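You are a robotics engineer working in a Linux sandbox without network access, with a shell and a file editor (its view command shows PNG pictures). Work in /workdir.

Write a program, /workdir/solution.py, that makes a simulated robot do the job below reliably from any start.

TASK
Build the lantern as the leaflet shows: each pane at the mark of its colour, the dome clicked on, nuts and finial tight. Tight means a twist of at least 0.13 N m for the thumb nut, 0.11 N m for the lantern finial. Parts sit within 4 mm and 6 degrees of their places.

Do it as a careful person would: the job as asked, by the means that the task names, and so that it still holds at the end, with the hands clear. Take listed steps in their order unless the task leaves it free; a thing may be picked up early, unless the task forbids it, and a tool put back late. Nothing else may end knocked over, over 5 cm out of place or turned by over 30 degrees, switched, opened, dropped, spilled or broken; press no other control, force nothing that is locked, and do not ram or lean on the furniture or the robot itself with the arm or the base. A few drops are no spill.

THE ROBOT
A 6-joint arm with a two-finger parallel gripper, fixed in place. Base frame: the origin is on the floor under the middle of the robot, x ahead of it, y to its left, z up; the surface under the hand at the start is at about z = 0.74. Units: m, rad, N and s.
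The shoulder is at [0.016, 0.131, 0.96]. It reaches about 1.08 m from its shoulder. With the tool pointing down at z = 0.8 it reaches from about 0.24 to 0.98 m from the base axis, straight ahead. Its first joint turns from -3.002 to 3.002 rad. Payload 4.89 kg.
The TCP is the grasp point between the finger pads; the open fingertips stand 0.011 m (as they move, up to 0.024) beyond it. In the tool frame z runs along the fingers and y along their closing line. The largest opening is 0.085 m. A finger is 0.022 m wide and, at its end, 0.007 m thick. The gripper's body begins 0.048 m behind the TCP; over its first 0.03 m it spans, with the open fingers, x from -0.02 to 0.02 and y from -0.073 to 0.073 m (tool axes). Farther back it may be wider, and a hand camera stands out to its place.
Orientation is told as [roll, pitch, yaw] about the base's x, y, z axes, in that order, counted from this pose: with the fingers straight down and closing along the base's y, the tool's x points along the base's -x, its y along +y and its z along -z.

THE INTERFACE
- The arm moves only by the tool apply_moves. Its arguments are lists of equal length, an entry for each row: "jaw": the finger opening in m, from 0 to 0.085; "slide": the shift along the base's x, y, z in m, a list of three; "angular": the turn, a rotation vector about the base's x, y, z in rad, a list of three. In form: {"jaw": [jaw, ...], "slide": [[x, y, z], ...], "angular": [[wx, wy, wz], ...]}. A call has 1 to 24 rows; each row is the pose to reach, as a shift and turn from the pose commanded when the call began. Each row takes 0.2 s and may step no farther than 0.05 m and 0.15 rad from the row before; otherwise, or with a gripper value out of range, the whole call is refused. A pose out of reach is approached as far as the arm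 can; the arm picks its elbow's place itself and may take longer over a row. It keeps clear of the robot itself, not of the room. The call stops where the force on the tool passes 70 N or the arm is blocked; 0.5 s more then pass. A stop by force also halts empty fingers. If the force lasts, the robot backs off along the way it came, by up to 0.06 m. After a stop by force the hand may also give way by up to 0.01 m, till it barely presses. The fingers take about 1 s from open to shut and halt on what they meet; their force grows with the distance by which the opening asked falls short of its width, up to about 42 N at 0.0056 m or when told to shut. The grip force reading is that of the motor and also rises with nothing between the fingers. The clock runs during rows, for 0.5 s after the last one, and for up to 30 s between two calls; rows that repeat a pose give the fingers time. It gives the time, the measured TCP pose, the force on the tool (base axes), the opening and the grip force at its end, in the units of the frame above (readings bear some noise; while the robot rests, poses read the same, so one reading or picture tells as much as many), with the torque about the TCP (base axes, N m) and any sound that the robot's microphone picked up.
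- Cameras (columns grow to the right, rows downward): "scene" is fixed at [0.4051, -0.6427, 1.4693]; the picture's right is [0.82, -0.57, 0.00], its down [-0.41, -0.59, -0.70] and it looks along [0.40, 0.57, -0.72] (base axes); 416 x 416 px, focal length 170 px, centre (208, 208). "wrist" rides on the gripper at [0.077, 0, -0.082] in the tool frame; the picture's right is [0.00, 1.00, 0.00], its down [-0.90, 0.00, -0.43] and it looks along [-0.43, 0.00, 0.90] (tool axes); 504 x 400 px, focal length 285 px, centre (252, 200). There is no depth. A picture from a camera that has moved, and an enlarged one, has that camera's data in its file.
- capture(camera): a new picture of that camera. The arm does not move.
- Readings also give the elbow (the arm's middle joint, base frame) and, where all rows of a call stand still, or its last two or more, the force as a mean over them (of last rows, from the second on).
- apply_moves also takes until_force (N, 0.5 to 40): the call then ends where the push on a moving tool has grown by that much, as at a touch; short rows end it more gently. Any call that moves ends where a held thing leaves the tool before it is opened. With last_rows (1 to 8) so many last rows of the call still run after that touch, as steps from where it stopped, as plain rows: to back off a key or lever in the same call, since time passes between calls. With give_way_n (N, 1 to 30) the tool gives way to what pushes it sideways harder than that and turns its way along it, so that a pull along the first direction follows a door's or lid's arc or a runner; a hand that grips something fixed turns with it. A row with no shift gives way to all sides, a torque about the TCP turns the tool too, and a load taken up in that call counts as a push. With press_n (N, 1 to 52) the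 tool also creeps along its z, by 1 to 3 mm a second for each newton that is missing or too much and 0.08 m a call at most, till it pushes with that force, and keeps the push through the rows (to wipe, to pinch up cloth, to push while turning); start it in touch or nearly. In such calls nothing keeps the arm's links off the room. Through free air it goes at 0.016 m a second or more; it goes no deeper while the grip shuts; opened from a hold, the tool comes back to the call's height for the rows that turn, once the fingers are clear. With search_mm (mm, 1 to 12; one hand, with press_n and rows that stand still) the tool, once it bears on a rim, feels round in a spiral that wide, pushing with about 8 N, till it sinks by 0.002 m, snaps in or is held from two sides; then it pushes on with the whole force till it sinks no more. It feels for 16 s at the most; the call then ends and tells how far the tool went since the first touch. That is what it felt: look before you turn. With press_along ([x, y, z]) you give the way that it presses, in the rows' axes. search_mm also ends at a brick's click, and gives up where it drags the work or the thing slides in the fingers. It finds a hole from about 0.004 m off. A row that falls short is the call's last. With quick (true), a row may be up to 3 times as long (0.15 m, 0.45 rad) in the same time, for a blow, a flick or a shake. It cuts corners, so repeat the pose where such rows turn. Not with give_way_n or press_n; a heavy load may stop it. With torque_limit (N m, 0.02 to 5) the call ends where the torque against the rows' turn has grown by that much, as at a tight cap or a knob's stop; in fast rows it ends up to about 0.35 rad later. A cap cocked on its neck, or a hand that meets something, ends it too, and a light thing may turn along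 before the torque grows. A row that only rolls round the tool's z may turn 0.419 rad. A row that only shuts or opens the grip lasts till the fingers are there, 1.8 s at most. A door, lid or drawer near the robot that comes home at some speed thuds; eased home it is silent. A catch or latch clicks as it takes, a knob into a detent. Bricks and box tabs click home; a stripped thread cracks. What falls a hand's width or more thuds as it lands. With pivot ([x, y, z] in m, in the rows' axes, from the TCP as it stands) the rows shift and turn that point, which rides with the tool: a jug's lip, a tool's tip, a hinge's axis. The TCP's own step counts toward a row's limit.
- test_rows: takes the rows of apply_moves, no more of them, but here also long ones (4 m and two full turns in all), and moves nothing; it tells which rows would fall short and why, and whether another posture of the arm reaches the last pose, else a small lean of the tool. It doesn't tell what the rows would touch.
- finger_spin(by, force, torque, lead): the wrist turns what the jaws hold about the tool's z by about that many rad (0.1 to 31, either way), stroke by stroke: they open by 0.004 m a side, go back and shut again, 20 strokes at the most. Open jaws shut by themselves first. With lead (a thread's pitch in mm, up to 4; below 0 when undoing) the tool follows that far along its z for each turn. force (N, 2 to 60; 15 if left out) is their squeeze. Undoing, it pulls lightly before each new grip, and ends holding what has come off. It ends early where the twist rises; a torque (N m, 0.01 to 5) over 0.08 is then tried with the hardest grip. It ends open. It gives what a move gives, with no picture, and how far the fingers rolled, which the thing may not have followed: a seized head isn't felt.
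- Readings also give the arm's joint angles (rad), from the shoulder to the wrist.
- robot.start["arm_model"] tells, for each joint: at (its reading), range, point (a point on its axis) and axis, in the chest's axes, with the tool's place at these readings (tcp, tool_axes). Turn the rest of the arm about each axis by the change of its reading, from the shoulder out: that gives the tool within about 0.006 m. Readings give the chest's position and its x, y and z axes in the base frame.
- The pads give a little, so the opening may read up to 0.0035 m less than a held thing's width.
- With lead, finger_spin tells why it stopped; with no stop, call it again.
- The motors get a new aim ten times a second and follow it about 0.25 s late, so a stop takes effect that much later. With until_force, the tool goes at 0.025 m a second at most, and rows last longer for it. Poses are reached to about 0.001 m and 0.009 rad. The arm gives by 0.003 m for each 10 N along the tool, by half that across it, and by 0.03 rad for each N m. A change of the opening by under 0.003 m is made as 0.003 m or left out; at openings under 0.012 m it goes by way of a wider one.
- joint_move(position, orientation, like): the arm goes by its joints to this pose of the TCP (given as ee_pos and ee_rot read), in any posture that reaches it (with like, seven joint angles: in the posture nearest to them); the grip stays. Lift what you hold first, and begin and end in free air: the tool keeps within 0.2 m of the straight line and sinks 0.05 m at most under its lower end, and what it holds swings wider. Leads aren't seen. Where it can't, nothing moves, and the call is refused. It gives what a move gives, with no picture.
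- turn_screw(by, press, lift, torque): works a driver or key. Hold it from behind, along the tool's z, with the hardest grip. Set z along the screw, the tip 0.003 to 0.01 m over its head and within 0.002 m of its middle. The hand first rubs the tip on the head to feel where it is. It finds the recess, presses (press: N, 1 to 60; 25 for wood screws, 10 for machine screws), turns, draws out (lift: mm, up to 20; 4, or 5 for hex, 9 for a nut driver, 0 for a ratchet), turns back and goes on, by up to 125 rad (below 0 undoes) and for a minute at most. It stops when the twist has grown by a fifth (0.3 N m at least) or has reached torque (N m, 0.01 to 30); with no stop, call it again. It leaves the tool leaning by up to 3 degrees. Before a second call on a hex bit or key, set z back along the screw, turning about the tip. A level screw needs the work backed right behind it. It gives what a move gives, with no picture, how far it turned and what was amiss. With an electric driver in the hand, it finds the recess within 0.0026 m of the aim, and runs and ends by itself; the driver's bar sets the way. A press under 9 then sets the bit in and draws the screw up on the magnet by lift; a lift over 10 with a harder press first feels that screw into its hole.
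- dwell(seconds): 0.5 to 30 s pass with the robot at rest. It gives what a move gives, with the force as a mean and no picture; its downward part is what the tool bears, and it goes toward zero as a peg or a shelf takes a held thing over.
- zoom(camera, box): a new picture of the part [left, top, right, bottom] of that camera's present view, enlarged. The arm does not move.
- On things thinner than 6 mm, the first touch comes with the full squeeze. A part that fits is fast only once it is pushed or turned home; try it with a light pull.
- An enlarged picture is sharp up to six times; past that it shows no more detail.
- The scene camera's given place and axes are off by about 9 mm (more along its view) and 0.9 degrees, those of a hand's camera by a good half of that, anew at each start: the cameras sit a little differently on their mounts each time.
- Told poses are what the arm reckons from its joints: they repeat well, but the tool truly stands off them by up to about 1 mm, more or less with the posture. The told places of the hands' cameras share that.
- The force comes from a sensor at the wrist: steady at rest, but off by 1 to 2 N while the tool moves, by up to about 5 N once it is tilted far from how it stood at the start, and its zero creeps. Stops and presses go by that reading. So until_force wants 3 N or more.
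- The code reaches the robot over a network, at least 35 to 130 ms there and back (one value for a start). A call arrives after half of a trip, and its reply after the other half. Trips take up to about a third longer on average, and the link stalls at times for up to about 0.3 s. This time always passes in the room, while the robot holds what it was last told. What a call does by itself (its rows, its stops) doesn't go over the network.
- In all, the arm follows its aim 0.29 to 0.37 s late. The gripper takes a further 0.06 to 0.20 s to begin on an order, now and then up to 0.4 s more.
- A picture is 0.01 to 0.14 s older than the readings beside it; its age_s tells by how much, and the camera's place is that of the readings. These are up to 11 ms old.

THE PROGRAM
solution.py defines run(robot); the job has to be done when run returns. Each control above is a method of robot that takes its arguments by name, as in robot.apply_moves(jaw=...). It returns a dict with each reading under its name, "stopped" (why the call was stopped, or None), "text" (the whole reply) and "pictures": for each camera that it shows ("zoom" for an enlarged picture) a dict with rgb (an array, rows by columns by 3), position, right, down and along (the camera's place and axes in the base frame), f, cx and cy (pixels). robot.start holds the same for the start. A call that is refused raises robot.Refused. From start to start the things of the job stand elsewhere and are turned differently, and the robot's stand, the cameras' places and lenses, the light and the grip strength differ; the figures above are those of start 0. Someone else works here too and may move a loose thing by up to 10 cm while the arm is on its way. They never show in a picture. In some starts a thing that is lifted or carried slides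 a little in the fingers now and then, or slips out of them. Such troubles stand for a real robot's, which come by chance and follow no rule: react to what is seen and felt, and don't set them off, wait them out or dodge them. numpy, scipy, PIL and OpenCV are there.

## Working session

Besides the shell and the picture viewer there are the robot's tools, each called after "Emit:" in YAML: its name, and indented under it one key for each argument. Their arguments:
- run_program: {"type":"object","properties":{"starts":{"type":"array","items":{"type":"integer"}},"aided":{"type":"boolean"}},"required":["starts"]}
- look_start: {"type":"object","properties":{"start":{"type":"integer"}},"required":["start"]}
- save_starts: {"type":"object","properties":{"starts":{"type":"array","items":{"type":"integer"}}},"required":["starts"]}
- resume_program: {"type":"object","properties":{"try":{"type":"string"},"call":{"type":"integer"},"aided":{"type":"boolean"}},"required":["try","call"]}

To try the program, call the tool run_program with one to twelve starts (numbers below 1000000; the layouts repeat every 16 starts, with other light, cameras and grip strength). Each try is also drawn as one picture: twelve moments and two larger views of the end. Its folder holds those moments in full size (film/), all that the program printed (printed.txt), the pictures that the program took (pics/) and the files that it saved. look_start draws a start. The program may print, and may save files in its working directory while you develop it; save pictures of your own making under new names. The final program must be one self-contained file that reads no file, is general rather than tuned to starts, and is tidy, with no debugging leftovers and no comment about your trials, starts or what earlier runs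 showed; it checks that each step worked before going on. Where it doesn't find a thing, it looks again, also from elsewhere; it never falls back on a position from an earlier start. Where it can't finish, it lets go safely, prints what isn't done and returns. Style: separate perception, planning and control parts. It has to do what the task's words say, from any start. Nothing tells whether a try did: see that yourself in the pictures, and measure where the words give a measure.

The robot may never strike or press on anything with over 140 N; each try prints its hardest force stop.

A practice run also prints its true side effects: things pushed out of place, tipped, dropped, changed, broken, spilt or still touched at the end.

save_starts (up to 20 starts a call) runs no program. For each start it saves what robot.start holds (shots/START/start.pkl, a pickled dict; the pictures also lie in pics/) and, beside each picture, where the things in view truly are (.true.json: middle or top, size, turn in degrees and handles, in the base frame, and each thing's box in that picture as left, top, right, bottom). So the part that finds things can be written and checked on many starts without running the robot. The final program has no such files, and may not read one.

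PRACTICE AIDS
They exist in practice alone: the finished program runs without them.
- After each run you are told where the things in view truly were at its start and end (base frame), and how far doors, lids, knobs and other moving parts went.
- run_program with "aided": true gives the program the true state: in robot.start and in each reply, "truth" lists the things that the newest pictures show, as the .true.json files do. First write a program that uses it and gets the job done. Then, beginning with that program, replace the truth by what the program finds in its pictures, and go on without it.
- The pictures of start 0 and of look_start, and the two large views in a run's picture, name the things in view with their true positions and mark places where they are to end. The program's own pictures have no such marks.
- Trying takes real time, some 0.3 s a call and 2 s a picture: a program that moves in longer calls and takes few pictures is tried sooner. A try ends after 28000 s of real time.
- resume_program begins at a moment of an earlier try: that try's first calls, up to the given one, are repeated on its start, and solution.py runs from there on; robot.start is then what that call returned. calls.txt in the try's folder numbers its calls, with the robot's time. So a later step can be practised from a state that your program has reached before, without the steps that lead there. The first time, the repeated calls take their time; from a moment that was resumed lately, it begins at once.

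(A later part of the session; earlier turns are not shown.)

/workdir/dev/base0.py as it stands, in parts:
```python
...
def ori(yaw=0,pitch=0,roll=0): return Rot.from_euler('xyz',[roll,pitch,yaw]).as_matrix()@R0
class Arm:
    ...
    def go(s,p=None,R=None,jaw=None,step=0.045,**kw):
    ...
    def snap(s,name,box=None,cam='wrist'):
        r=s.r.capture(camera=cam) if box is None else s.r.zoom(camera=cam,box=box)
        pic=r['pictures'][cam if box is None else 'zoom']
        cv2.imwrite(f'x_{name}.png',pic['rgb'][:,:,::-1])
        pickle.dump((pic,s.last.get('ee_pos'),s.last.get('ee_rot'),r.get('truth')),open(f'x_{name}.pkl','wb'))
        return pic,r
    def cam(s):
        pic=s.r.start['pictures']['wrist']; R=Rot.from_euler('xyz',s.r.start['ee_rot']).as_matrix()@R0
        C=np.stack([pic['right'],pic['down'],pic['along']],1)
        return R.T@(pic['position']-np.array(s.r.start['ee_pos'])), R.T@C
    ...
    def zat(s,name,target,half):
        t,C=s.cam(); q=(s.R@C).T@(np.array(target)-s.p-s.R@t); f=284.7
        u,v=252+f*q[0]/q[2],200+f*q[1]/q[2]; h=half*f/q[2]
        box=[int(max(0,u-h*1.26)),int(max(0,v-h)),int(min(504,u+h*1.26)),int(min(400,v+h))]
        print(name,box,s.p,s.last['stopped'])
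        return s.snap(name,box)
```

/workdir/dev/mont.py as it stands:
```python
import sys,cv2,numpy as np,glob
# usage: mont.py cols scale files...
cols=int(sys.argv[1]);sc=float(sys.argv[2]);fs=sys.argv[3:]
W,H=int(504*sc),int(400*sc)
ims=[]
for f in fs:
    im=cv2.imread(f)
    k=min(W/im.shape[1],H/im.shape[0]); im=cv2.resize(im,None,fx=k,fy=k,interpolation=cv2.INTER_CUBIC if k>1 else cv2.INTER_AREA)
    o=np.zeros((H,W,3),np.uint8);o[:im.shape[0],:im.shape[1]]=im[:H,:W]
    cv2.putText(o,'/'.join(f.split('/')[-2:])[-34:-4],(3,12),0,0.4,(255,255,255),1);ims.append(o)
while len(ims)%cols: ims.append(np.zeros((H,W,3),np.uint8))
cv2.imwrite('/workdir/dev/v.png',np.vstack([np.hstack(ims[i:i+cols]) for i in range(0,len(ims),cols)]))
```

View /workdir/dev/v2.png

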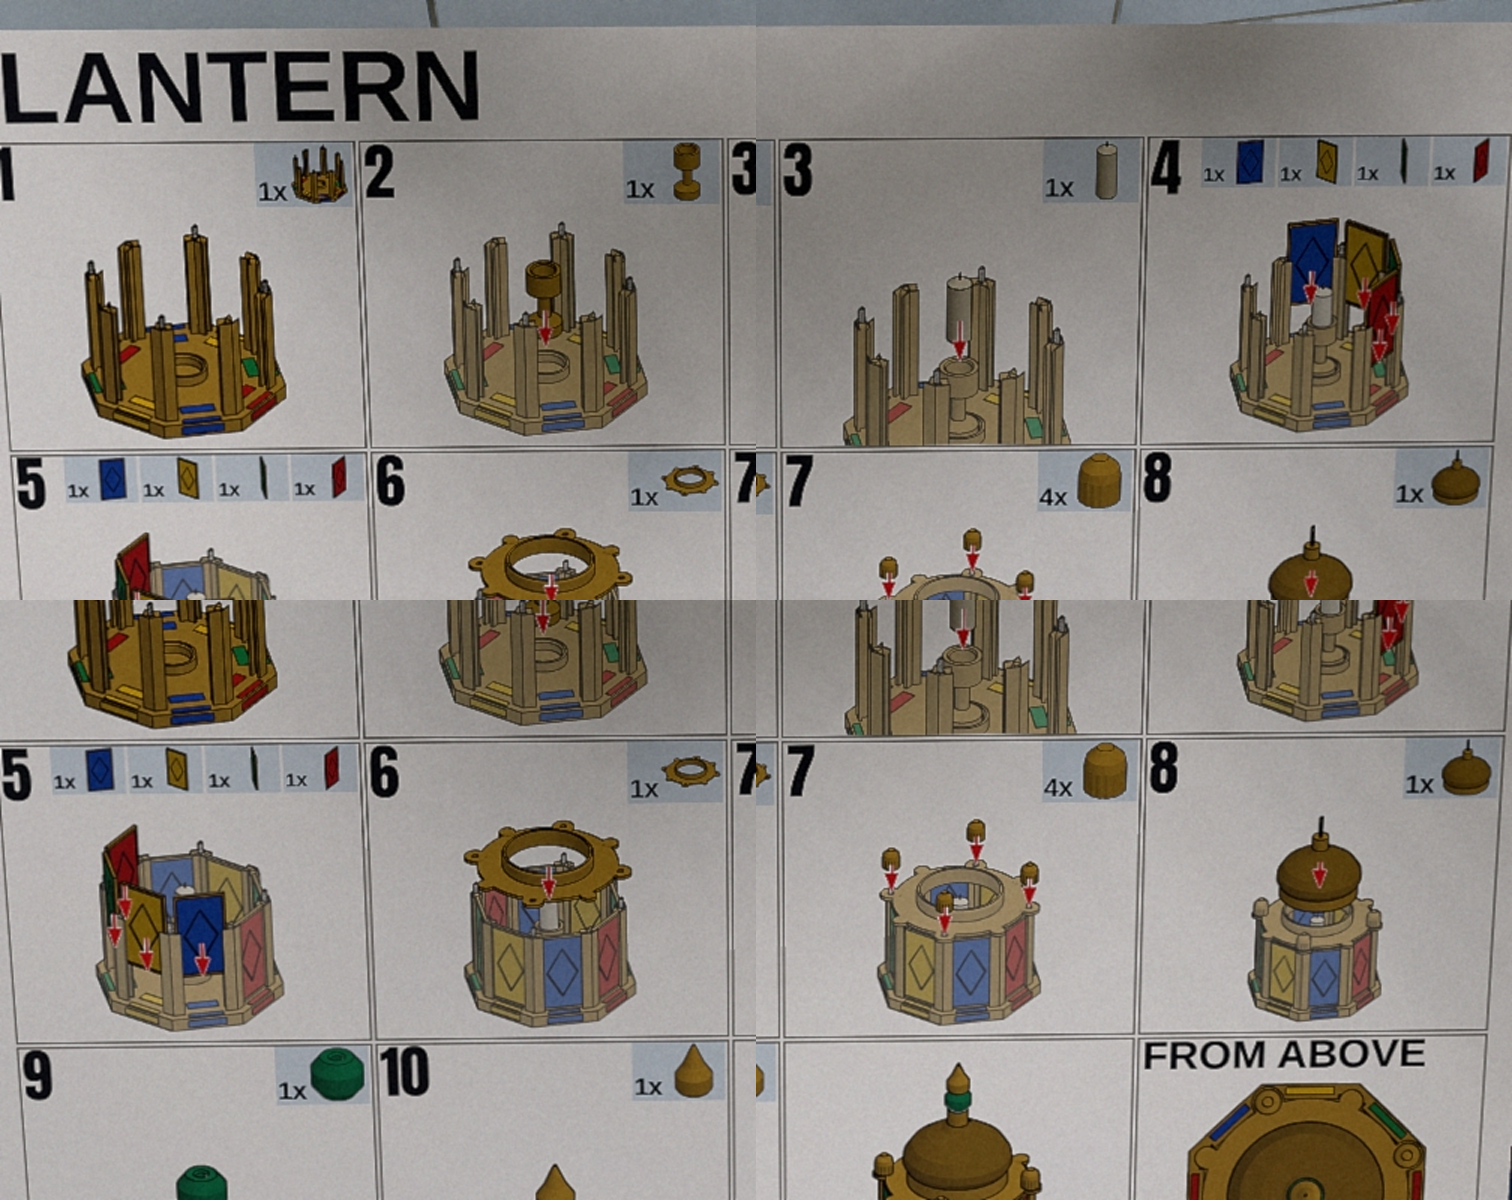

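View /workdir/dev/v.png

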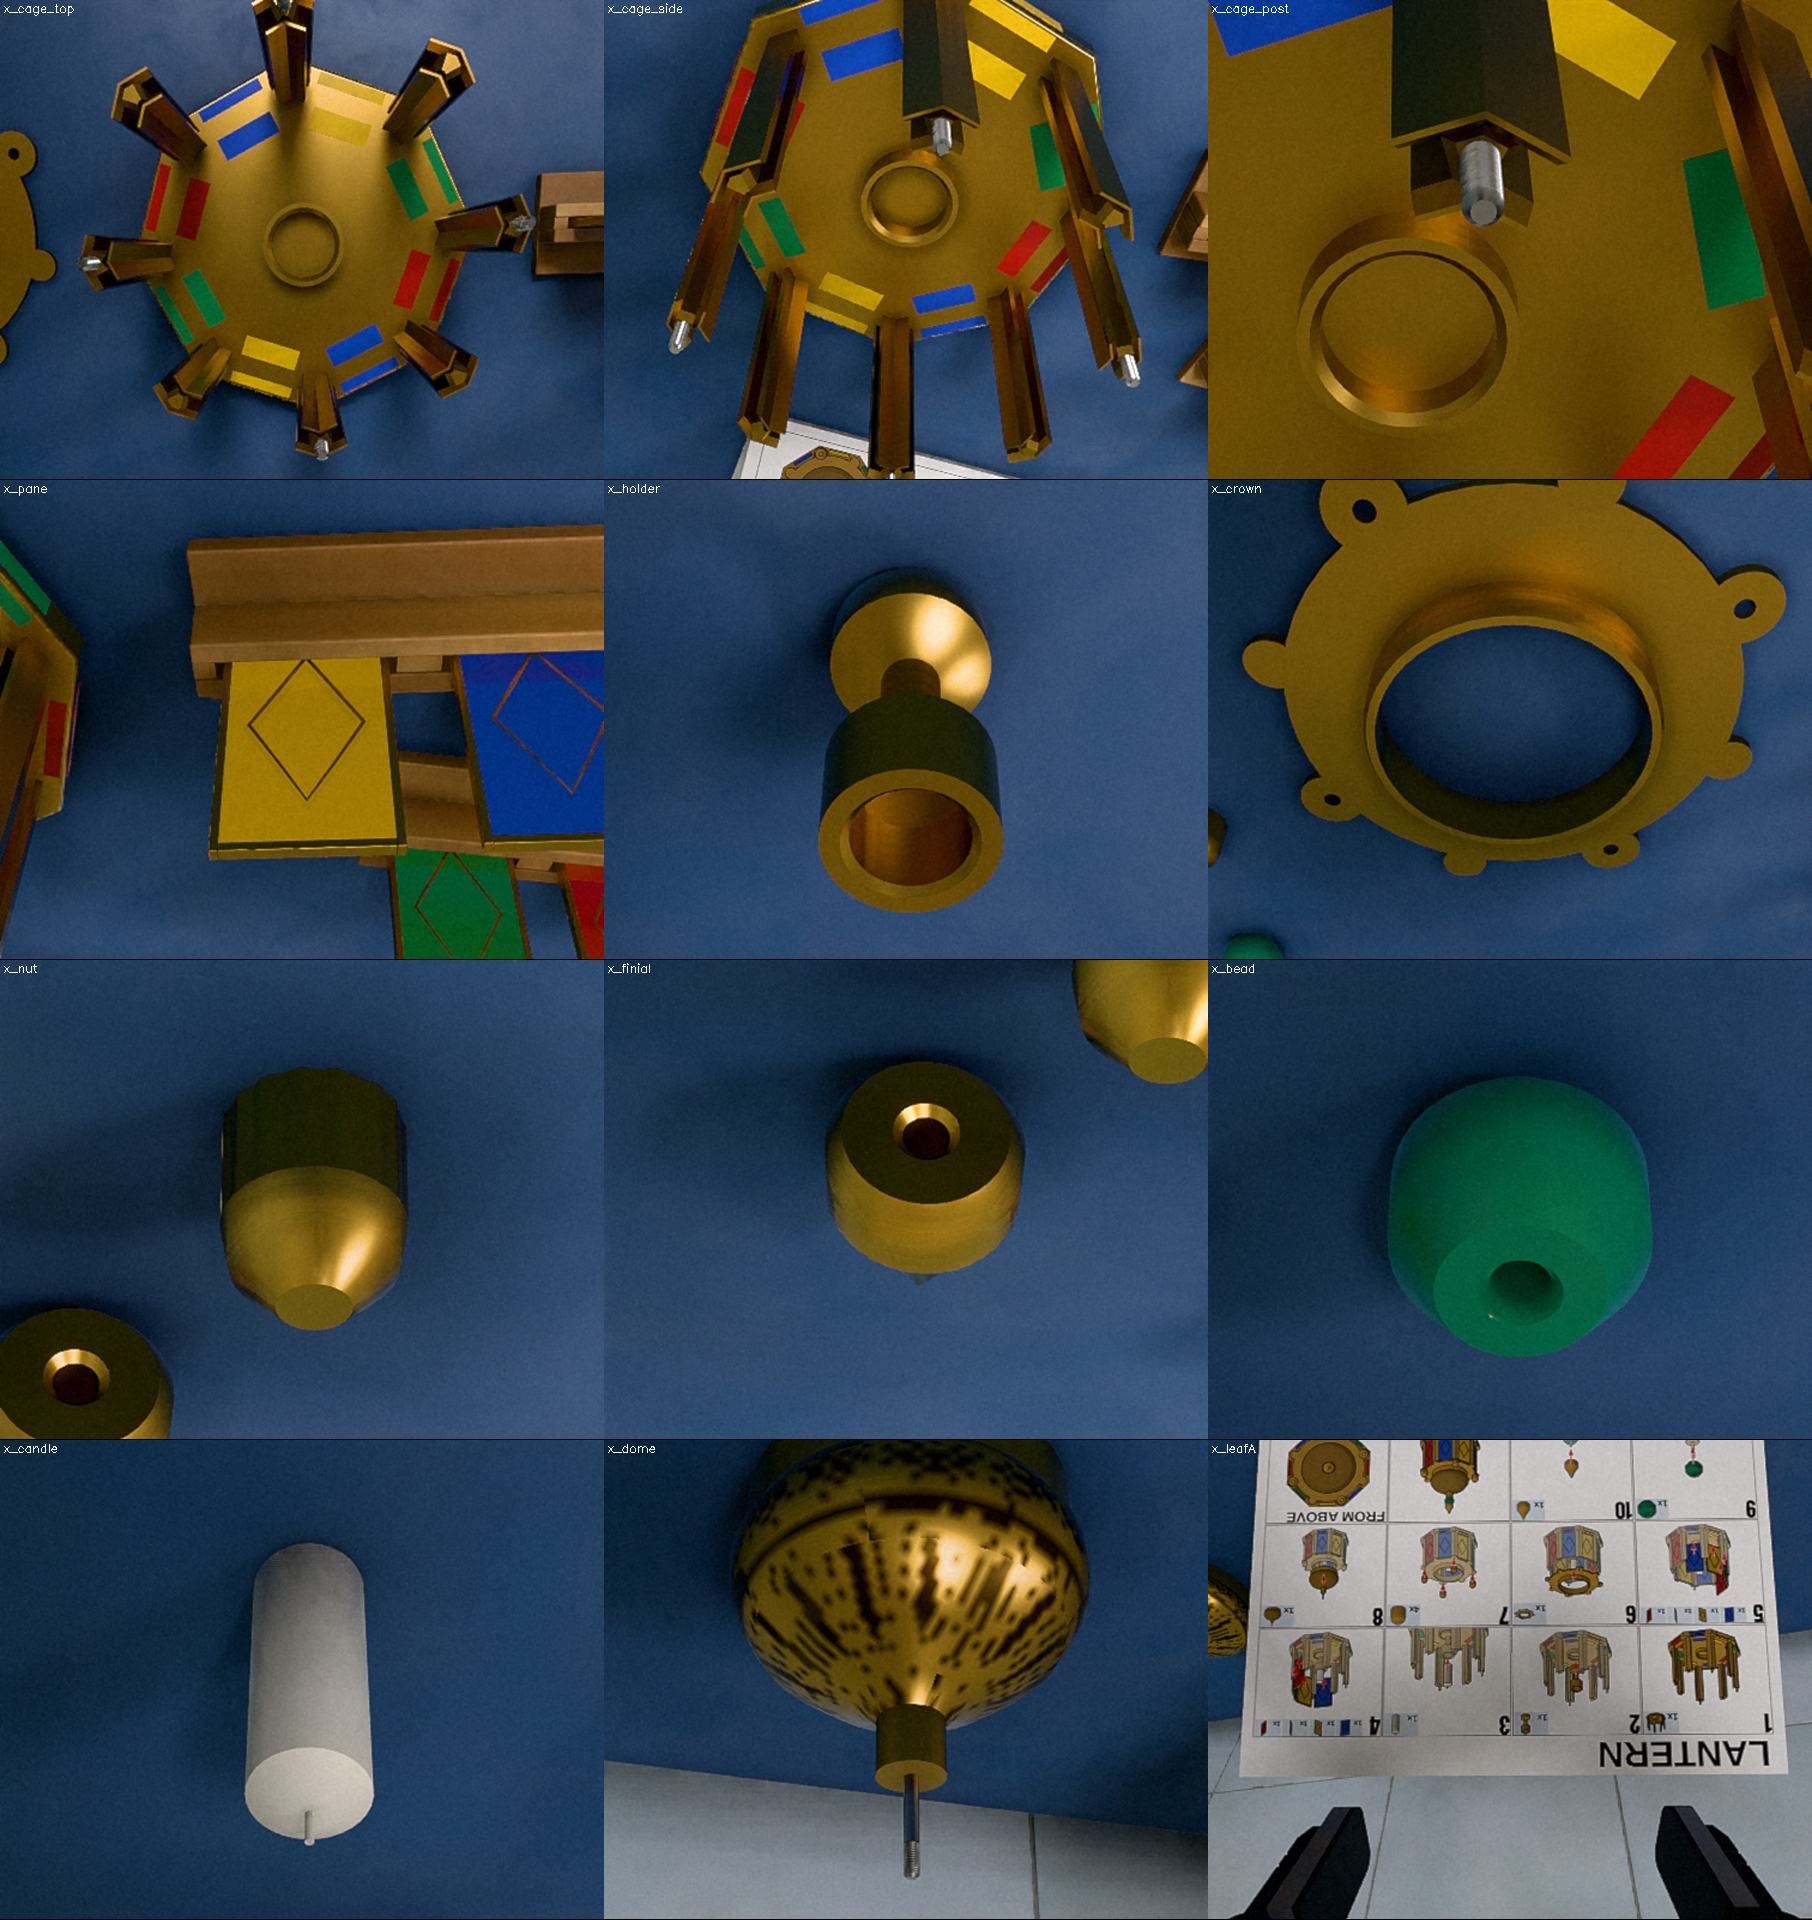

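```bash
cd /workdir; df -h . | tail -1; python3 - <<'E'
import pickle,numpy as np
from scipy.spatial.transform import Rotation as Rot
np.set_printoptions(precision=4,suppress=True)
R0=np.diag([-1.,1,-1]);L=[]
for s in range(16):
    d=pickle.load(open(f'shots/{s}/start.pkl','rb'));pic=d['pictures']['wrist']
    R=Rot.from_euler('xyz',d['ee_rot']).as_matrix()@R0
    C=np.stack([pic['right'],pic['down'],pic['along']],1)
    L.append(np.r_[R.T@(pic['position']-np.array(d['ee_pos'])),(R.T@C)[:,2],(R.T@C)[:,0]])
L=np.array(L);print(L.mean(0),L.std(0))
import cv2,scipy;print(cv2.__version__,scipy.__version__,np.__version__)
E
cat dev/base0.py > solution.py; cat >> solution.py <<'E'
def run(robot):
    a=Arm(robot)
    T={t['name']:t for t in robot.start['truth']}
    c=np.array(T['lantern cage']['centre']);c[2]=0.77
    az=np.arctan2(c[1],c[0])
    k=0
    def settle():
        a.last=robot.dwell(seconds=0.5)
    for yaw,pitch,d in [(0,0.2,0.30),(0,0.2,0.45),(0,-0.15,0.30),(0.8,0,0.3),(1.6,0.2,0.30),(2.4,0.2,0.32),(3.0,0.2,0.3),(1.6,0.0,0.32),(-0.8,0,0.3),(-1.6,0.2,0.3),(-2.2,0.2,0.3),(0,0.45,0.32)]:
        t,C=a.cam(); R=Rot.from_euler('z',yaw+az).as_matrix()@ori(0,pitch)
        ray=R@C@np.array([0,-0.25,1.]); ray/=np.linalg.norm(ray)
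        p=c-ray*d-R@t
        if k==8: a.go(None,ori(az))
        a.go([a.p[0],a.p[1],max(a.p[2],p[2])]);a.go(p,R);print(a.p-p);settle();print(a.p-p)
        a.zat(f'cage{k:02d}',c,0.095);k+=1
    # fingers above bare table
    a.go([0.42,-0.15,1.05],ori(0))
    for j in (0.085,0.06,0.04,0.02,0.0):
        a.go(jaw=j);settle();settle();print(j,a.last['width'],a.last['gripper_force'])
        pic,r=a.snap(f'fing{int(j*1000):02d}',[60,190,444,400])
    print(pic['rgb'].shape)
    a.snap('fingz',[200,210,304,300])
    a.snap('fingfull')
E
```

```text
/dev/vda        252G  1.4G   80G   2% /
[ 0.0775  0.     -0.0804 -0.4303  0.0001  0.9027  0.0001  1.     -0.0001] [0.0012 0.0005 0.0006 0.0009 0.001  0.0004 0.0011 0.     0.0009]
4.12.0 1.16.1 2.3.5
```

Emit:
run_program:
  starts: [3]
  aided: true

```text
start 3: the program ran to its end; ended at 76 s after 72 calls; force stops 0; side effects: none; picture: runs/005_start3/film.png
truly, at the start (base frame, m): lantern cage middle [0.589, 0.354, 0.807], turned -108.0 degrees; lantern pane middle [0.569, 0.74, 0.798], turned 2.0 degrees; lantern pane middle [0.572, 0.668, 0.798], turned 2.0 degrees; lantern pane middle [0.574, 0.596, 0.798], turned 2.0 degrees; lantern pane middle [0.577, 0.524, 0.798], turned 2.0 degrees; lantern pane middle [0.699, 0.796, 0.798], turned -8.0 degrees; lantern pane middle [0.688, 0.725, 0.798], turned -8.0 degrees; lantern pane middle [0.678, 0.654, 0.798], turned -8.0 degrees; lantern pane middle [0.667, 0.582, 0.798], turned -8.0 degrees; candle holder middle [0.388, 0.395, 0.774], turned -170.0 degrees; short candle middle [0.892, -0.072, 0.769], turned -35.0 degrees; lantern crown middle [0.578, 0.12, 0.75], turned -83.0 degrees; lantern bead middle [0.723, -0.009, 0.752],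 turned 133.0 degrees; thumb nut middle [0.54, -0.041, 0.751], turned -102.0 degrees; thumb nut middle [0.359, 0.037, 0.751], turned -159.0 degrees; thumb nut middle [0.635, -0.007, 0.751], turned 168.0 degrees
truly, at the end (base frame, m): lantern cage middle [0.589, 0.354, 0.807], turned -108.0 degrees; lantern pane middle [0.569, 0.74, 0.798], turned 2.0 degrees; lantern pane middle [0.572, 0.668, 0.798], turned 2.0 degrees; lantern pane middle [0.574, 0.596, 0.798], turned 2.0 degrees; lantern pane middle [0.577, 0.524, 0.798], turned 2.0 degrees; lantern pane middle [0.699, 0.796, 0.798], turned -8.0 degrees; lantern pane middle [0.688, 0.725, 0.798], turned -8.0 degrees; lantern pane middle [0.678, 0.654, 0.798], turned -8.0 degrees; lantern pane middle [0.667, 0.582, 0.798], turned -8.0 degrees; candle holder middle [0.388, 0.395, 0.774], turned -170.0 degrees; short candle middle [0.892, -0.072, 0.769], turned -35.0 degrees; lantern crown middle [0.578, 0.12, 0.75], turned -83.0 degrees; lantern bead middle [0.723, -0.009, 0.752], turned 133.0 degrees; thumb nut middle [0.54, -0.041, 0.751], turned -102.0 degrees; thumb nut middle [0.359, 0.037, 0.751], turned -159.0 degrees; thumb nut middle [0.635, -0.007, 0.751], turned 168.0 degrees
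[ 2.33222916e-04 -1.28002564e-03  8.59833623e-05]
[ 2.33222916e-04 -1.28002564e-03  8.59833623e-05]
cage00 [136, 36, 370, 222] [0.6403 0.3831 0.9756] None
[-0.00041514  0.00036424 -0.00031373]
[-0.00041514  0.00026424 -0.00021373]
cage01 [174, 67, 330, 191] [0.6398 0.3849 1.1253] None
[ 0.00032154 -0.00042236  0.00067089]
[ 0.00042154 -0.00052236  0.00027089]
cage02 [135, 35, 369, 221] [0.577  0.3457 0.9837] None
[-0.00072229  0.00061192 -0.00072227]
[-0.00062229  0.00061192 -0.00062227]
cage03 [133, 35, 368, 222] [0.5926 0.3715 0.9826] None
[ 0.0004582  -0.00045792  0.00028598]
[ 0.0004582  -0.00045792  0.00028598]
cage04 [134, 35, 369, 221] [0.5576 0.4037 0.9758] None
[ 0.00021453  0.00072009 -0.00031398]
[ 0.00021453  0.00072009 -0.00031398]
cage05 [143, 41, 362, 216] [0.531  0.3668 0.9952] None
[-0.00125704  0.00566945  0.00298598]
[-0.00125704  0.00576945  0.00278598]
cage06 [136, 37, 368, 221] [0.5329 0.3369 0.9783] None
[0.00026195 0.00053127 0.00016958]
[0.00026195 0.00053127 0.00016958]
cage07 [142, 41, 362, 215] [0.5822 0.366  1.003 ] None
[ 3.42411835e-04  1.36109755e-05 -3.22273285e-04]
[ 3.42411835e-04  1.36109755e-05 -2.22273285e-04]
cage08 [134, 35, 368, 221] [0.6061 0.3493 0.983 ] None
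[ 0.00022405 -0.00036792 -0.00021402]
[ 0.00022405 -0.00026792 -0.00021402]
cage09 [134, 35, 369, 221] [0.6181 0.3018 0.9753] None
[-0.00010929  0.00026598  0.00058598]
[-0.00020929  0.00026598  0.00048598]
cage10 [135, 36, 369, 222] [0.5833 0.2951 0.976 ] None
[-0.00032302 -0.0005031  -0.00039411]
[-0.00042302 -0.0008031  -0.00039411]
cage11 [141, 40, 361, 215] [0.6859 0.4114 0.9734] None
0.085 0.0851 0.0
0.06 0.0605 0.1
0.04 0.0403 0.1
0.02 0.0203 0.0
0.0 0.0 26.4
(400, 504, 3)
```

```bash
cd /workdir; python3 - <<'E'
import pickle,numpy as np,glob
from scipy.spatial.transform import Rotation as Rot
np.set_printoptions(precision=4,suppress=True)
R0=np.diag([-1.,1,-1])
for f in sorted(glob.glob('runs/005_start3/x_*.pkl')):
    pic,p,r,tr=pickle.load(open(f,'rb'))
    R=Rot.from_euler('xyz',r).as_matrix()@R0
    C=np.stack([pic['right'],pic['down'],pic['along']],1)
    print(f[-12:],np.r_[R.T@(pic['position']-np.array(p)),(R.T@C)[:,2],(R.T@C)[:,0]],r,pic['rgb'].shape,pic['f'],pic['cx'],pic['cy'])
E
cd runs/005_start3;python3 /workdir/dev/mont.py 3 1.0 x_fing85.png x_fing40.png x_fing00.png x_fingz.png x_fingfull.png x_cage00.png x_cage04.png x_cage06.png x_cage09.png
```

```text
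x_cage00.pkl [ 0.0764  0.0005 -0.0808 -0.4288  0.0012  0.9035 -0.0015  1.     -0.0021] [-0.002, 0.201, 0.539] (400, 504, 3) 612.2 249.8 352.7
x_cage01.pkl [ 0.0764  0.0001 -0.081  -0.4294  0.0015  0.9032 -0.0015  1.0001 -0.0024] [-0.002, 0.201, 0.539] (400, 504, 3) 918.3 252.0 429.0
x_cage02.pkl [ 0.0765  0.0008 -0.0807 -0.4285 -0.0008  0.9035 -0.0015  1.      0.0002] [0.002, -0.152, 0.544] (400, 504, 3) 612.2 252.0 354.8
x_cage03.pkl [ 0.0764 -0.0001 -0.0808 -0.43    0.0001  0.9028 -0.0016  1.     -0.0009] [0.0, 0.002, 1.339] (400, 504, 3) 608.9 255.2 352.9
x_cage04.pkl [ 0.0763 -0.0008 -0.0807 -0.4307  0.0012  0.9025 -0.0007  1.     -0.0017] [0.002, 0.197, 2.146] (400, 504, 3) 610.5 253.1 354.4
x_cage05.pkl [ 0.0767 -0.0004 -0.0806 -0.4309 -0.0001  0.9023 -0.002   1.     -0.0009] [-0.002, 0.201, 2.936] (400, 504, 3) 650.7 250.9 363.4
x_cage06.pkl [ 0.0769 -0.0004 -0.0809 -0.4315 -0.0013  0.902  -0.0007  1.      0.0011] [0.002, 0.201, -2.831] (400, 504, 3) 618.4 252.0 354.2
x_cage07.pkl [ 0.0767 -0.0004 -0.0804 -0.432   0.0013  0.9018  0.0002  1.     -0.0014] [0.0, 0.002, 2.141] (400, 504, 3) 652.1 252.0 364.9
x_cage08.pkl [ 0.0768  0.0008 -0.0811 -0.4286 -0.0012  0.9036 -0.0004  1.      0.0011] [0.002, -0.002, -0.266] (400, 504, 3) 612.2 254.2 354.8
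x_cage09.pkl [ 0.0773  0.0003 -0.0806 -0.43   -0.0008  0.9028 -0.0017  1.      0.0002] [0.0, 0.201, -1.058] (400, 504, 3) 610.5 253.1 354.4
x_cage10.pkl [ 0.077  -0.0001 -0.0803 -0.4304 -0.0015  0.9027 -0.002   1.      0.0008] [-0.002, 0.201, -1.658] (400, 504, 3) 612.2 252.0 352.7
x_cage11.pkl [ 0.0764  0.0005 -0.0809 -0.4281  0.0006  0.9038  0.0003  1.     -0.0005] [0.002, 0.441, 0.537] (400, 504, 3) 650.7 254.3 365.7
x_fing00.pkl [ 0.0767  0.0003 -0.0807 -0.4298  0.0001  0.9029 -0.0011  1.     -0.0007] [-0.002, 0.009, 0.0] (400, 504, 3) 373.6 252.0 137.5
x_fing20.pkl [ 0.0767  0.0003 -0.0807 -0.4297  0.0001  0.9029 -0.0011  1.     -0.0007] [-0.002, 0.009, 0.0] (400, 504, 3) 373.6 252.0 137.5
x_fing40.pkl [ 0.0767  0.0003 -0.0807 -0.4298  0.0001  0.9029 -0.0011  1.     -0.0007] [-0.002, 0.009, 0.0] (400, 504, 3) 373.6 252.0 137.5
x_fing60.pkl [ 0.0767  0.0003 -0.0807 -0.4298  0.0001  0.9029 -0.0011  1.     -0.0007] [-0.002, 0.009, 0.0] (400, 504, 3) 373.6 252.0 137.5
x_fing85.pkl [ 0.0768  0.0004 -0.0807 -0.43    0.      0.9028 -0.0013  1.     -0.0006] [-0.002, 0.009, 0.009] (400, 504, 3) 373.6 252.0 137.5
fingfull.pkl [ 0.0767  0.0003 -0.0807 -0.4298  0.0001  0.9029 -0.0011  1.     -0.0007] [-0.002, 0.009, 0.0] (400, 504, 3) 284.7 252.0 200.0
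/x_fingz.pkl [ 0.0767  0.0003 -0.0807 -0.4298  0.0001  0.9029 -0.0011  1.     -0.0007] [-0.002, 0.009, 0.0] (400, 504, 3) 1265.2 252.0 -44.4
```

View /workdir/dev/v.png

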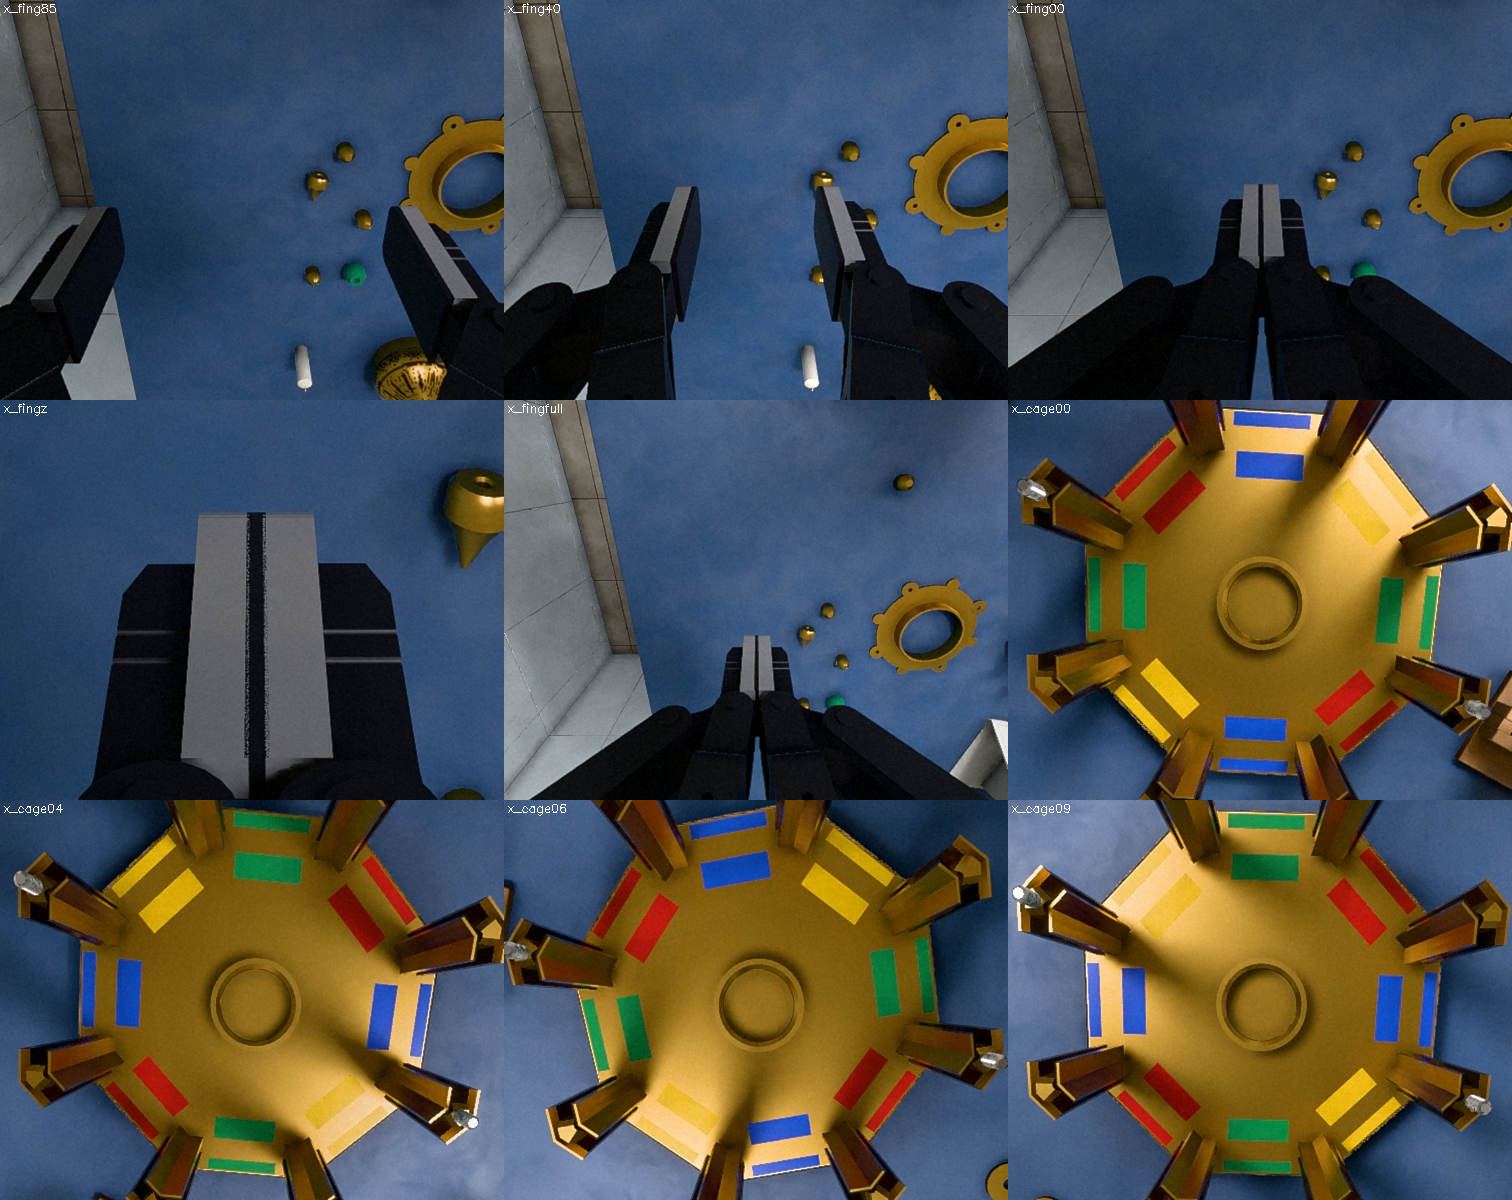

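```bash
cd /workdir; cat > dev/lib.py <<'E'
import pickle,glob,numpy as np,cv2
from scipy.spatial.transform import Rotation as Rot
from scipy.optimize import least_squares
from scipy.ndimage import map_coordinates, gaussian_filter1d
np.set_printoptions(precision=4,suppress=True,linewidth=160)
R0=np.diag([-1.,1,-1])
def ortho(M):
    u,_,v=np.linalg.svd(M);return u@v
def load(f):
    pic,p,r,tr=pickle.load(open(f,'rb'))
    v=dict(pic);v['C']=ortho(np.stack([pic['right'],pic['down'],pic['along']],1));v['p']=np.array(p);v['R']=Rot.from_euler('xyz',r).as_matrix()@R0;v['truth']=tr
    return v
def proj(v,P,C=None,o=None):
    C=v['Cc'] if C is None else C;o=v['oc'] if o is None else o
    q=(P-o)@C
    return np.stack([v['cx']+v['f']*q[...,0]/q[...,2],v['cy']+v['f']*q[...,1]/q[...,2]],-1)
def back(v,uv,z):
    uv=np.array(uv,float)
    d=np.stack([(uv[...,0]-v['cx'])/v['f'],(uv[...,1]-v['cy'])/v['f'],np.ones(uv.shape[:-1])],-1)@v['Cc'].T
    return v['oc']+d*((z-v['oc'][2])/d[...,2])[...,None]
def samp(img,uv):
    return cv2.remap(img,(uv[...,0]-0.5).astype(np.float32),(uv[...,1]-0.5).astype(np.float32),cv2.INTER_LINEAR,borderMode=cv2.BORDER_REPLICATE)
def Rz(a): return Rot.from_euler('z',a).as_matrix()
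E
cat > dev/cal1.py <<'E'
from lib import *
V=[load(f) for f in sorted(glob.glob('../runs/005_start3/x_cage*.pkl'))]
for v in V: v['Cc']=v['C'];v['oc']=v['position']
def blobs(v):
    im=v['rgb'].astype(np.float32);r,g,b=im[...,0],im[...,1],im[...,2]
    M={'r':(r>2.6*g)&(r>90)&(r>2.5*b),'g':(g>1.6*r)&(g>1.2*b)&(g>50),'b':(b>1.9*g)&(b>2.2*r)&(b>100)}
    out=[]
    for c,m in M.items():
        n,l,st,ce=cv2.connectedComponentsWithStats(m.astype(np.uint8))
        for i in range(1,n):
            if st[i,4]>100:
                ys,xs=np.nonzero(l==i);P=back(v,np.stack([xs+.5,ys+.5],1),0.752)
                rect=cv2.minAreaRect((P[:,:2]*1000).astype(np.float32))
                out.append((c,P.mean(0),sorted(rect[1])))
    return out
for v in V[:2]:
    B=blobs(v);c=np.mean([b[1] for b in B],0);print(c)
    for b in B: d=b[1]-c;print(b[0],np.hypot(d[0],d[1]).round(4),np.degrees(np.arctan2(d[1],d[0])).round(1),np.round(b[2],1))
E
cd dev; python3 cal1.py
```

```text
[0.5895 0.3559 0.752 ]
r 0.0843 -107.2 [ 5.8 36.1]
r 0.0644 -107.5 [11.4 32.2]
r 0.0645 72.8 [11.6 32.2]
r 0.0845 72.8 [ 5.9 36.3]
g 0.0843 -62.2 [ 6.  36.2]
g 0.0644 -62.3 [11.2 32.3]
g 0.0845 117.7 [ 5.5 35.3]
g 0.0645 117.9 [11.1 32. ]
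b 0.0843 -151.6 [ 5.2 34.8]
b 0.0644 -152.3 [10.8 31.5]
b 0.0644 27.8 [11.5 32.1]
b 0.0845 27.7 [ 5.9 35.8]
[0.5902 0.3567 0.752 ]
r 0.084 -107.3 [ 5.8 35.9]
r 0.0642 -107.4 [11.4 32.1]
r 0.0642 72.7 [11.6 32.1]
r 0.0842 72.7 [ 6. 36.]
g 0.084 -62.3 [ 5.9 36.1]
g 0.0642 -62.3 [11.5 32.1]
g 0.0842 117.7 [ 5.6 35.5]
g 0.0642 117.8 [11.1 31.9]
b 0.084 -152.2 [ 5.2 35.3]
b 0.0641 -152.3 [10.8 31.7]
b 0.0642 27.6 [11.5 31.9]
b 0.0841 27.6 [ 6.  35.9]
```

```bash
cd /workdir/dev; cat > cal2.py <<'E'
from lib import *
import sys
run=sys.argv[1] if len(sys.argv)>1 else '005_start3'
V=[load(f) for f in sorted(glob.glob(f'../runs/{run}/x_cage*.pkl'))]
tr=[t for t in V[0]['truth'] if t['name']=='lantern cage'][0]
def model(g):
    # returns points, normals
    P=[];N=[]
    for k in (0,1,3,4,5,7):
        R=Rz(k*np.pi/4)
        for r,hw,hl in ((g[0],g[1],g[2]),(g[3],g[4],g[5])):
            for s in(-1,1):
                for t in np.linspace(-.8,.8,9): P.append(R@[r+s*hw,t*hl,0]);N.append(R@[s,0,0])
                for t in (-.45,0,.45): P.append(R@[r+t*hw,s*hl,0]);N.append(R@[0,s,0])
    return np.array(P),np.array(N)
def measure(v,P,N,rad):
    uv=proj(v,P);T=np.cross(N,[0,0,1.]);t=proj(v,P+1e-4*T)-uv;t/=np.linalg.norm(t,axis=1,keepdims=True);n=np.stack([-t[:,1],t[:,0]],1)
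    n*=np.sign(((proj(v,P+1e-4*N)-uv)*n).sum(1))[:,None]
    s=np.arange(-rad,rad+.01,.25)
    im=v['rgb'].astype(np.float32)
    pr=np.mean([samp(im,uv[:,None]+s[None,:,None]*n[:,None]+k*t[:,None]) for k in(-1,0,1)],0)
    d=gaussian_filter1d(pr,3.0,axis=1,order=1,mode='nearest');m=np.linalg.norm(d,axis=2)*4
    i=m[:,1:-1].argmax(1)+1;a,b,c=[m[np.arange(len(m)),i+k] for k in(-1,0,1)]
    off=s[i]+.25*.5*(a-c)/np.minimum(a-2*b+c,-1e-6)
    ok=(b>12)&(abs(s[i])<rad-.6)&(uv.min(1)>5)&(uv[:,0]<499)&(uv[:,1]<395)
    return uv+off[:,None]*n,n,ok
g=np.array([0.0642,0.0058,0.016,0.0842,0.003,0.018])
def cagepts(x,g):
    P,N=model(g);R=Rz(x[3]);return P@R.T+x[:3],N@R.T
x0=np.r_[tr['centre'][:2],0.752,np.radians(tr['yaw'])]
# per-view PnP
def fitview(v,g):
    P,N=cagepts(x0,g);y=np.zeros(6)
    def setc(y): v['Cc']=v['C']@Rot.from_rotvec(y[:3]).as_matrix();v['oc']=v['position']+v['C']@y[3:]
    setc(y)
    im=v['rgb'].astype(np.float32);r,gg,b=im[...,0],im[...,1],im[...,2]
    m=((r>2.6*gg)&(r>90)&(r>2.5*b))|((gg>1.6*r)&(gg>1.2*b)&(gg>50))|((b>1.9*gg)&(b>2.2*r)&(b>100))
    m=cv2.GaussianBlur(m.astype(np.float32),(0,0),2)
    uv=proj(v,P-0.002*N);best=max(((samp(m,(uv+[a,b])[None]).sum(),a,b) for a in range(-30,31) for b in range(-30,31)))
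    y[0]=best[2]/v['f'];y[1]=-best[1]/v['f'];setc(y)
    for rad in(5,4,3,3):
        q,n,ok=measure(v,P,N,rad)
        def res(y): setc(y);return (((proj(v,P)-q)*n).sum(1))[ok]
        y=least_squares(res,y,loss='cauchy',f_scale=.3,x_scale=[1,1,1,.3,.3,.3]).x;r=res(y)
    v['q'],v['n'],v['ok']=q,n,ok
    return y,np.median(abs(r)),ok.sum()
for v in V: print(*fitview(v,g))
tn=np.array([0.077,0,-0.0805]);Cn=ortho(np.array([[0,1,0],[-.9027,0,-.4303],[-.4303,0,.9027]]).T)
for mode in('cam','tool'):
    def res(z):
        P,N=cagepts(z[6:10],z[10:16]);out=[]
        for v in V:
            C,o=(v['C'],v['position']) if mode=='cam' else (v['R']@Cn,v['p']+v['R']@tn)
            v['Cc']=C@Rot.from_rotvec(z[:3]).as_matrix();v['oc']=o+C@z[3:6]
            out.append((((proj(v,P)-v['q'])*v['n']).sum(1))[v['ok']])
        res.parts=out
        return np.concatenate(out)
    s=least_squares(res,np.r_[np.zeros(6),x0,g],loss='soft_l1',f_scale=.5);r=res(s.x)
    print(mode,s.x[:6],s.x[6:10],np.degrees(s.x[9]),s.x[10:]*1000,np.median(abs(r)));print([np.median(abs(p)).round(2).item() for p in res.parts])
    # per view residual as world shift
    for v in V:
        def r2(d):
            P,N=cagepts(s.x[6:10]+d,s.x[10:]);return (((proj(v,P)-v['q'])*v['n']).sum(1))[v['ok']]
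        d=least_squares(r2,np.zeros(4),loss='cauchy',f_scale=.3).x;print('   ',(d*1000).round(2),np.median(abs(r2(d))).round(3))
    if mode=='cam': pickle.dump(s.x,open(f'cal_{run}.pkl','wb'))
E
python3 cal2.py
```

```text
[ 0.0032 -0.0053  0.0117 -0.0007 -0.0007  0.0008] 0.1986940207127716 288
[ 0.0053 -0.0091  0.0104  0.0013  0.0002 -0.0003] 0.22031808269365488 288
[ 0.0022 -0.0064  0.0101 -0.     -0.0035 -0.0004] 0.2496859391207759 256
[ 0.0055 -0.0063  0.011  -0.0002 -0.0021  0.0002] 0.24158881609673574 267
[ 0.0081 -0.0092  0.0107  0.0012 -0.0003  0.0007] 0.19941050937187255 288
[ 0.008  -0.0063  0.0111  0.0005 -0.0003  0.0005] 0.23083604758914544 288
[ 0.0102 -0.0064  0.0113  0.0009  0.0003  0.001 ] 0.23657897036558345 287
[ 0.0043 -0.0066  0.011   0.0001 -0.0028 -0.0004] 0.23702887617474097 271
[ 0.004  -0.0032  0.0123 -0.0006 -0.0018  0.0006] 0.21417080573436292 273
[ 0.0081 -0.0028  0.012  -0.0001  0.001   0.001 ] 0.20925487813928764 287
[ 0.0096 -0.0034  0.0119  0.0003  0.0008  0.0008] 0.21726183578419453 285
[ 0.0052 -0.0028  0.0121 -0.0015  0.0018  0.0009] 0.17472587931987066 271
cam [ 0.0052 -0.0081  0.0186  0.0005  0.0006 -0.0043] [ 0.5882  0.3542  0.7599 -1.8927] -108.44545062831553 [63.6976  5.6793 15.9145 83.6404  3.1526 17.8934] 0.2701051439988928
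[0.33, 0.22, 0.28, 0.27, 0.42, 0.28, 0.2, 0.25, 0.26, 0.22, 0.31, 0.22]
    [-0.14  0.11  0.11  0.19] 0.176
    [ 0.04 -0.03  0.09  0.04] 0.207
    [-0.06  0.04 -0.12 -0.52] 0.284
    [ 0.14 -0.01  0.14  0.01] 0.171
    [ 0.29  0.13 -0.07  0.58] 0.174
    [ 0.07 -0.09 -0.13 -0.02] 0.213
    [ 0.03 -0.01  0.12  0.25] 0.177
    [ 0.02 -0.07 -0.11  0.03] 0.216
    [0.05 0.04 0.12 0.13] 0.214
    [-0.04  0.07 -0.14 -0.17] 0.186
    [-0.06 -0.17 -0.21 -0.13] 0.18
    [-0.04  0.09  0.18  0.33] 0.184
tool [ 0.0053 -0.0037  0.0124 -0.0005  0.001  -0.0047] [ 0.5886  0.3537  0.7599 -1.8843] -107.95987079267248 [63.7408  5.6833 15.9224 83.6892  3.1534 17.9048] 0.3259715492816713
[0.47, 0.23, 0.3, 0.35, 0.22, 0.24, 0.4, 0.34, 0.24, 0.42, 0.27, 0.54]
    [ 0.07 -0.22  0.12  0.76] 0.178
    [ 0.01 -0.05 -0.21  0.68] 0.209
    [ 0.14  0.04  0.1  -0.  ] 0.266
    [-0.2   0.13  0.03  0.67] 0.175
    [ 0.04 -0.05  0.03  0.23] 0.171
    [-0.06  0.05 -0.    0.68] 0.213
    [ 0.25 -0.1  -0.09 -0.78] 0.194
    [ 0.04 -0.16 -0.06 -1.27] 0.206
    [ 0.1  -0.02 -0.12 -0.67] 0.212
    [-0.31  0.02 -0.15  0.17] 0.188
    [-0.01  0.09  0.07  0.31] 0.182
    [ 0.13  0.26 -0.25 -1.24] 0.162
```

```bash
cd /workdir; cat dev/base0.py > solution.py; cat >> solution.py <<'E'
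def run(robot):
    a=Arm(robot)
    T={t['name']:t for t in robot.start['truth']}
    c=np.array(T['lantern cage']['centre']);c[2]=0.77
    az=np.arctan2(c[1],c[0])
    k=0
    def settle():
        a.last=robot.dwell(seconds=0.5)
    for yaw,pitch,d,ox,oy in [(0,0.2,0.32,0,-.25),(0,0.2,0.5,0,-.25),(0,0.2,0.36,.45,-.25),(0,0.2,0.36,-.45,-.25),(0,0.2,0.33,0,0.0),(0,-0.15,0.33,0,-.3),(0,0.55,0.34,0,-.3),(1.57,0.2,0.32,0,-.25),(1.57,0.0,0.36,.4,-.25),(2.7,0.2,0.32,0,-.25),(0,0,0.3,0,-.3),(-1.57,0.2,0.32,0,-.25),(-1.57,0.0,0.36,-.4,-.25)]:
        t,C=a.cam(); R=Rot.from_euler('z',yaw+az).as_matrix()@ori(0,pitch)
        ray=R@C@np.array([ox,oy,1.]); ray/=np.linalg.norm(ray)
        p=c-ray*d-R@t
        a.go([a.p[0],a.p[1],max(a.p[2],p[2])]);a.go(p,R);settle()
        a.zat(f'cage{k:02d}',c,0.1);k+=1
    a.go([0.42,0.0,1.0],ori(0))
    for j in (0.085,0.05,0.025,0.0):
        a.go(jaw=j);settle();settle();print(j,a.last['width'],a.last['gripper_force'])
        h=int(30+j*1650)
        pic,r=a.snap(f'fing{int(j*1000):02d}',[252-h,225,252+h,min(400,225+int(h*1.6))])
    a.snap('fingz',[200,220,304,302])
E
```

```text
(no output)
```

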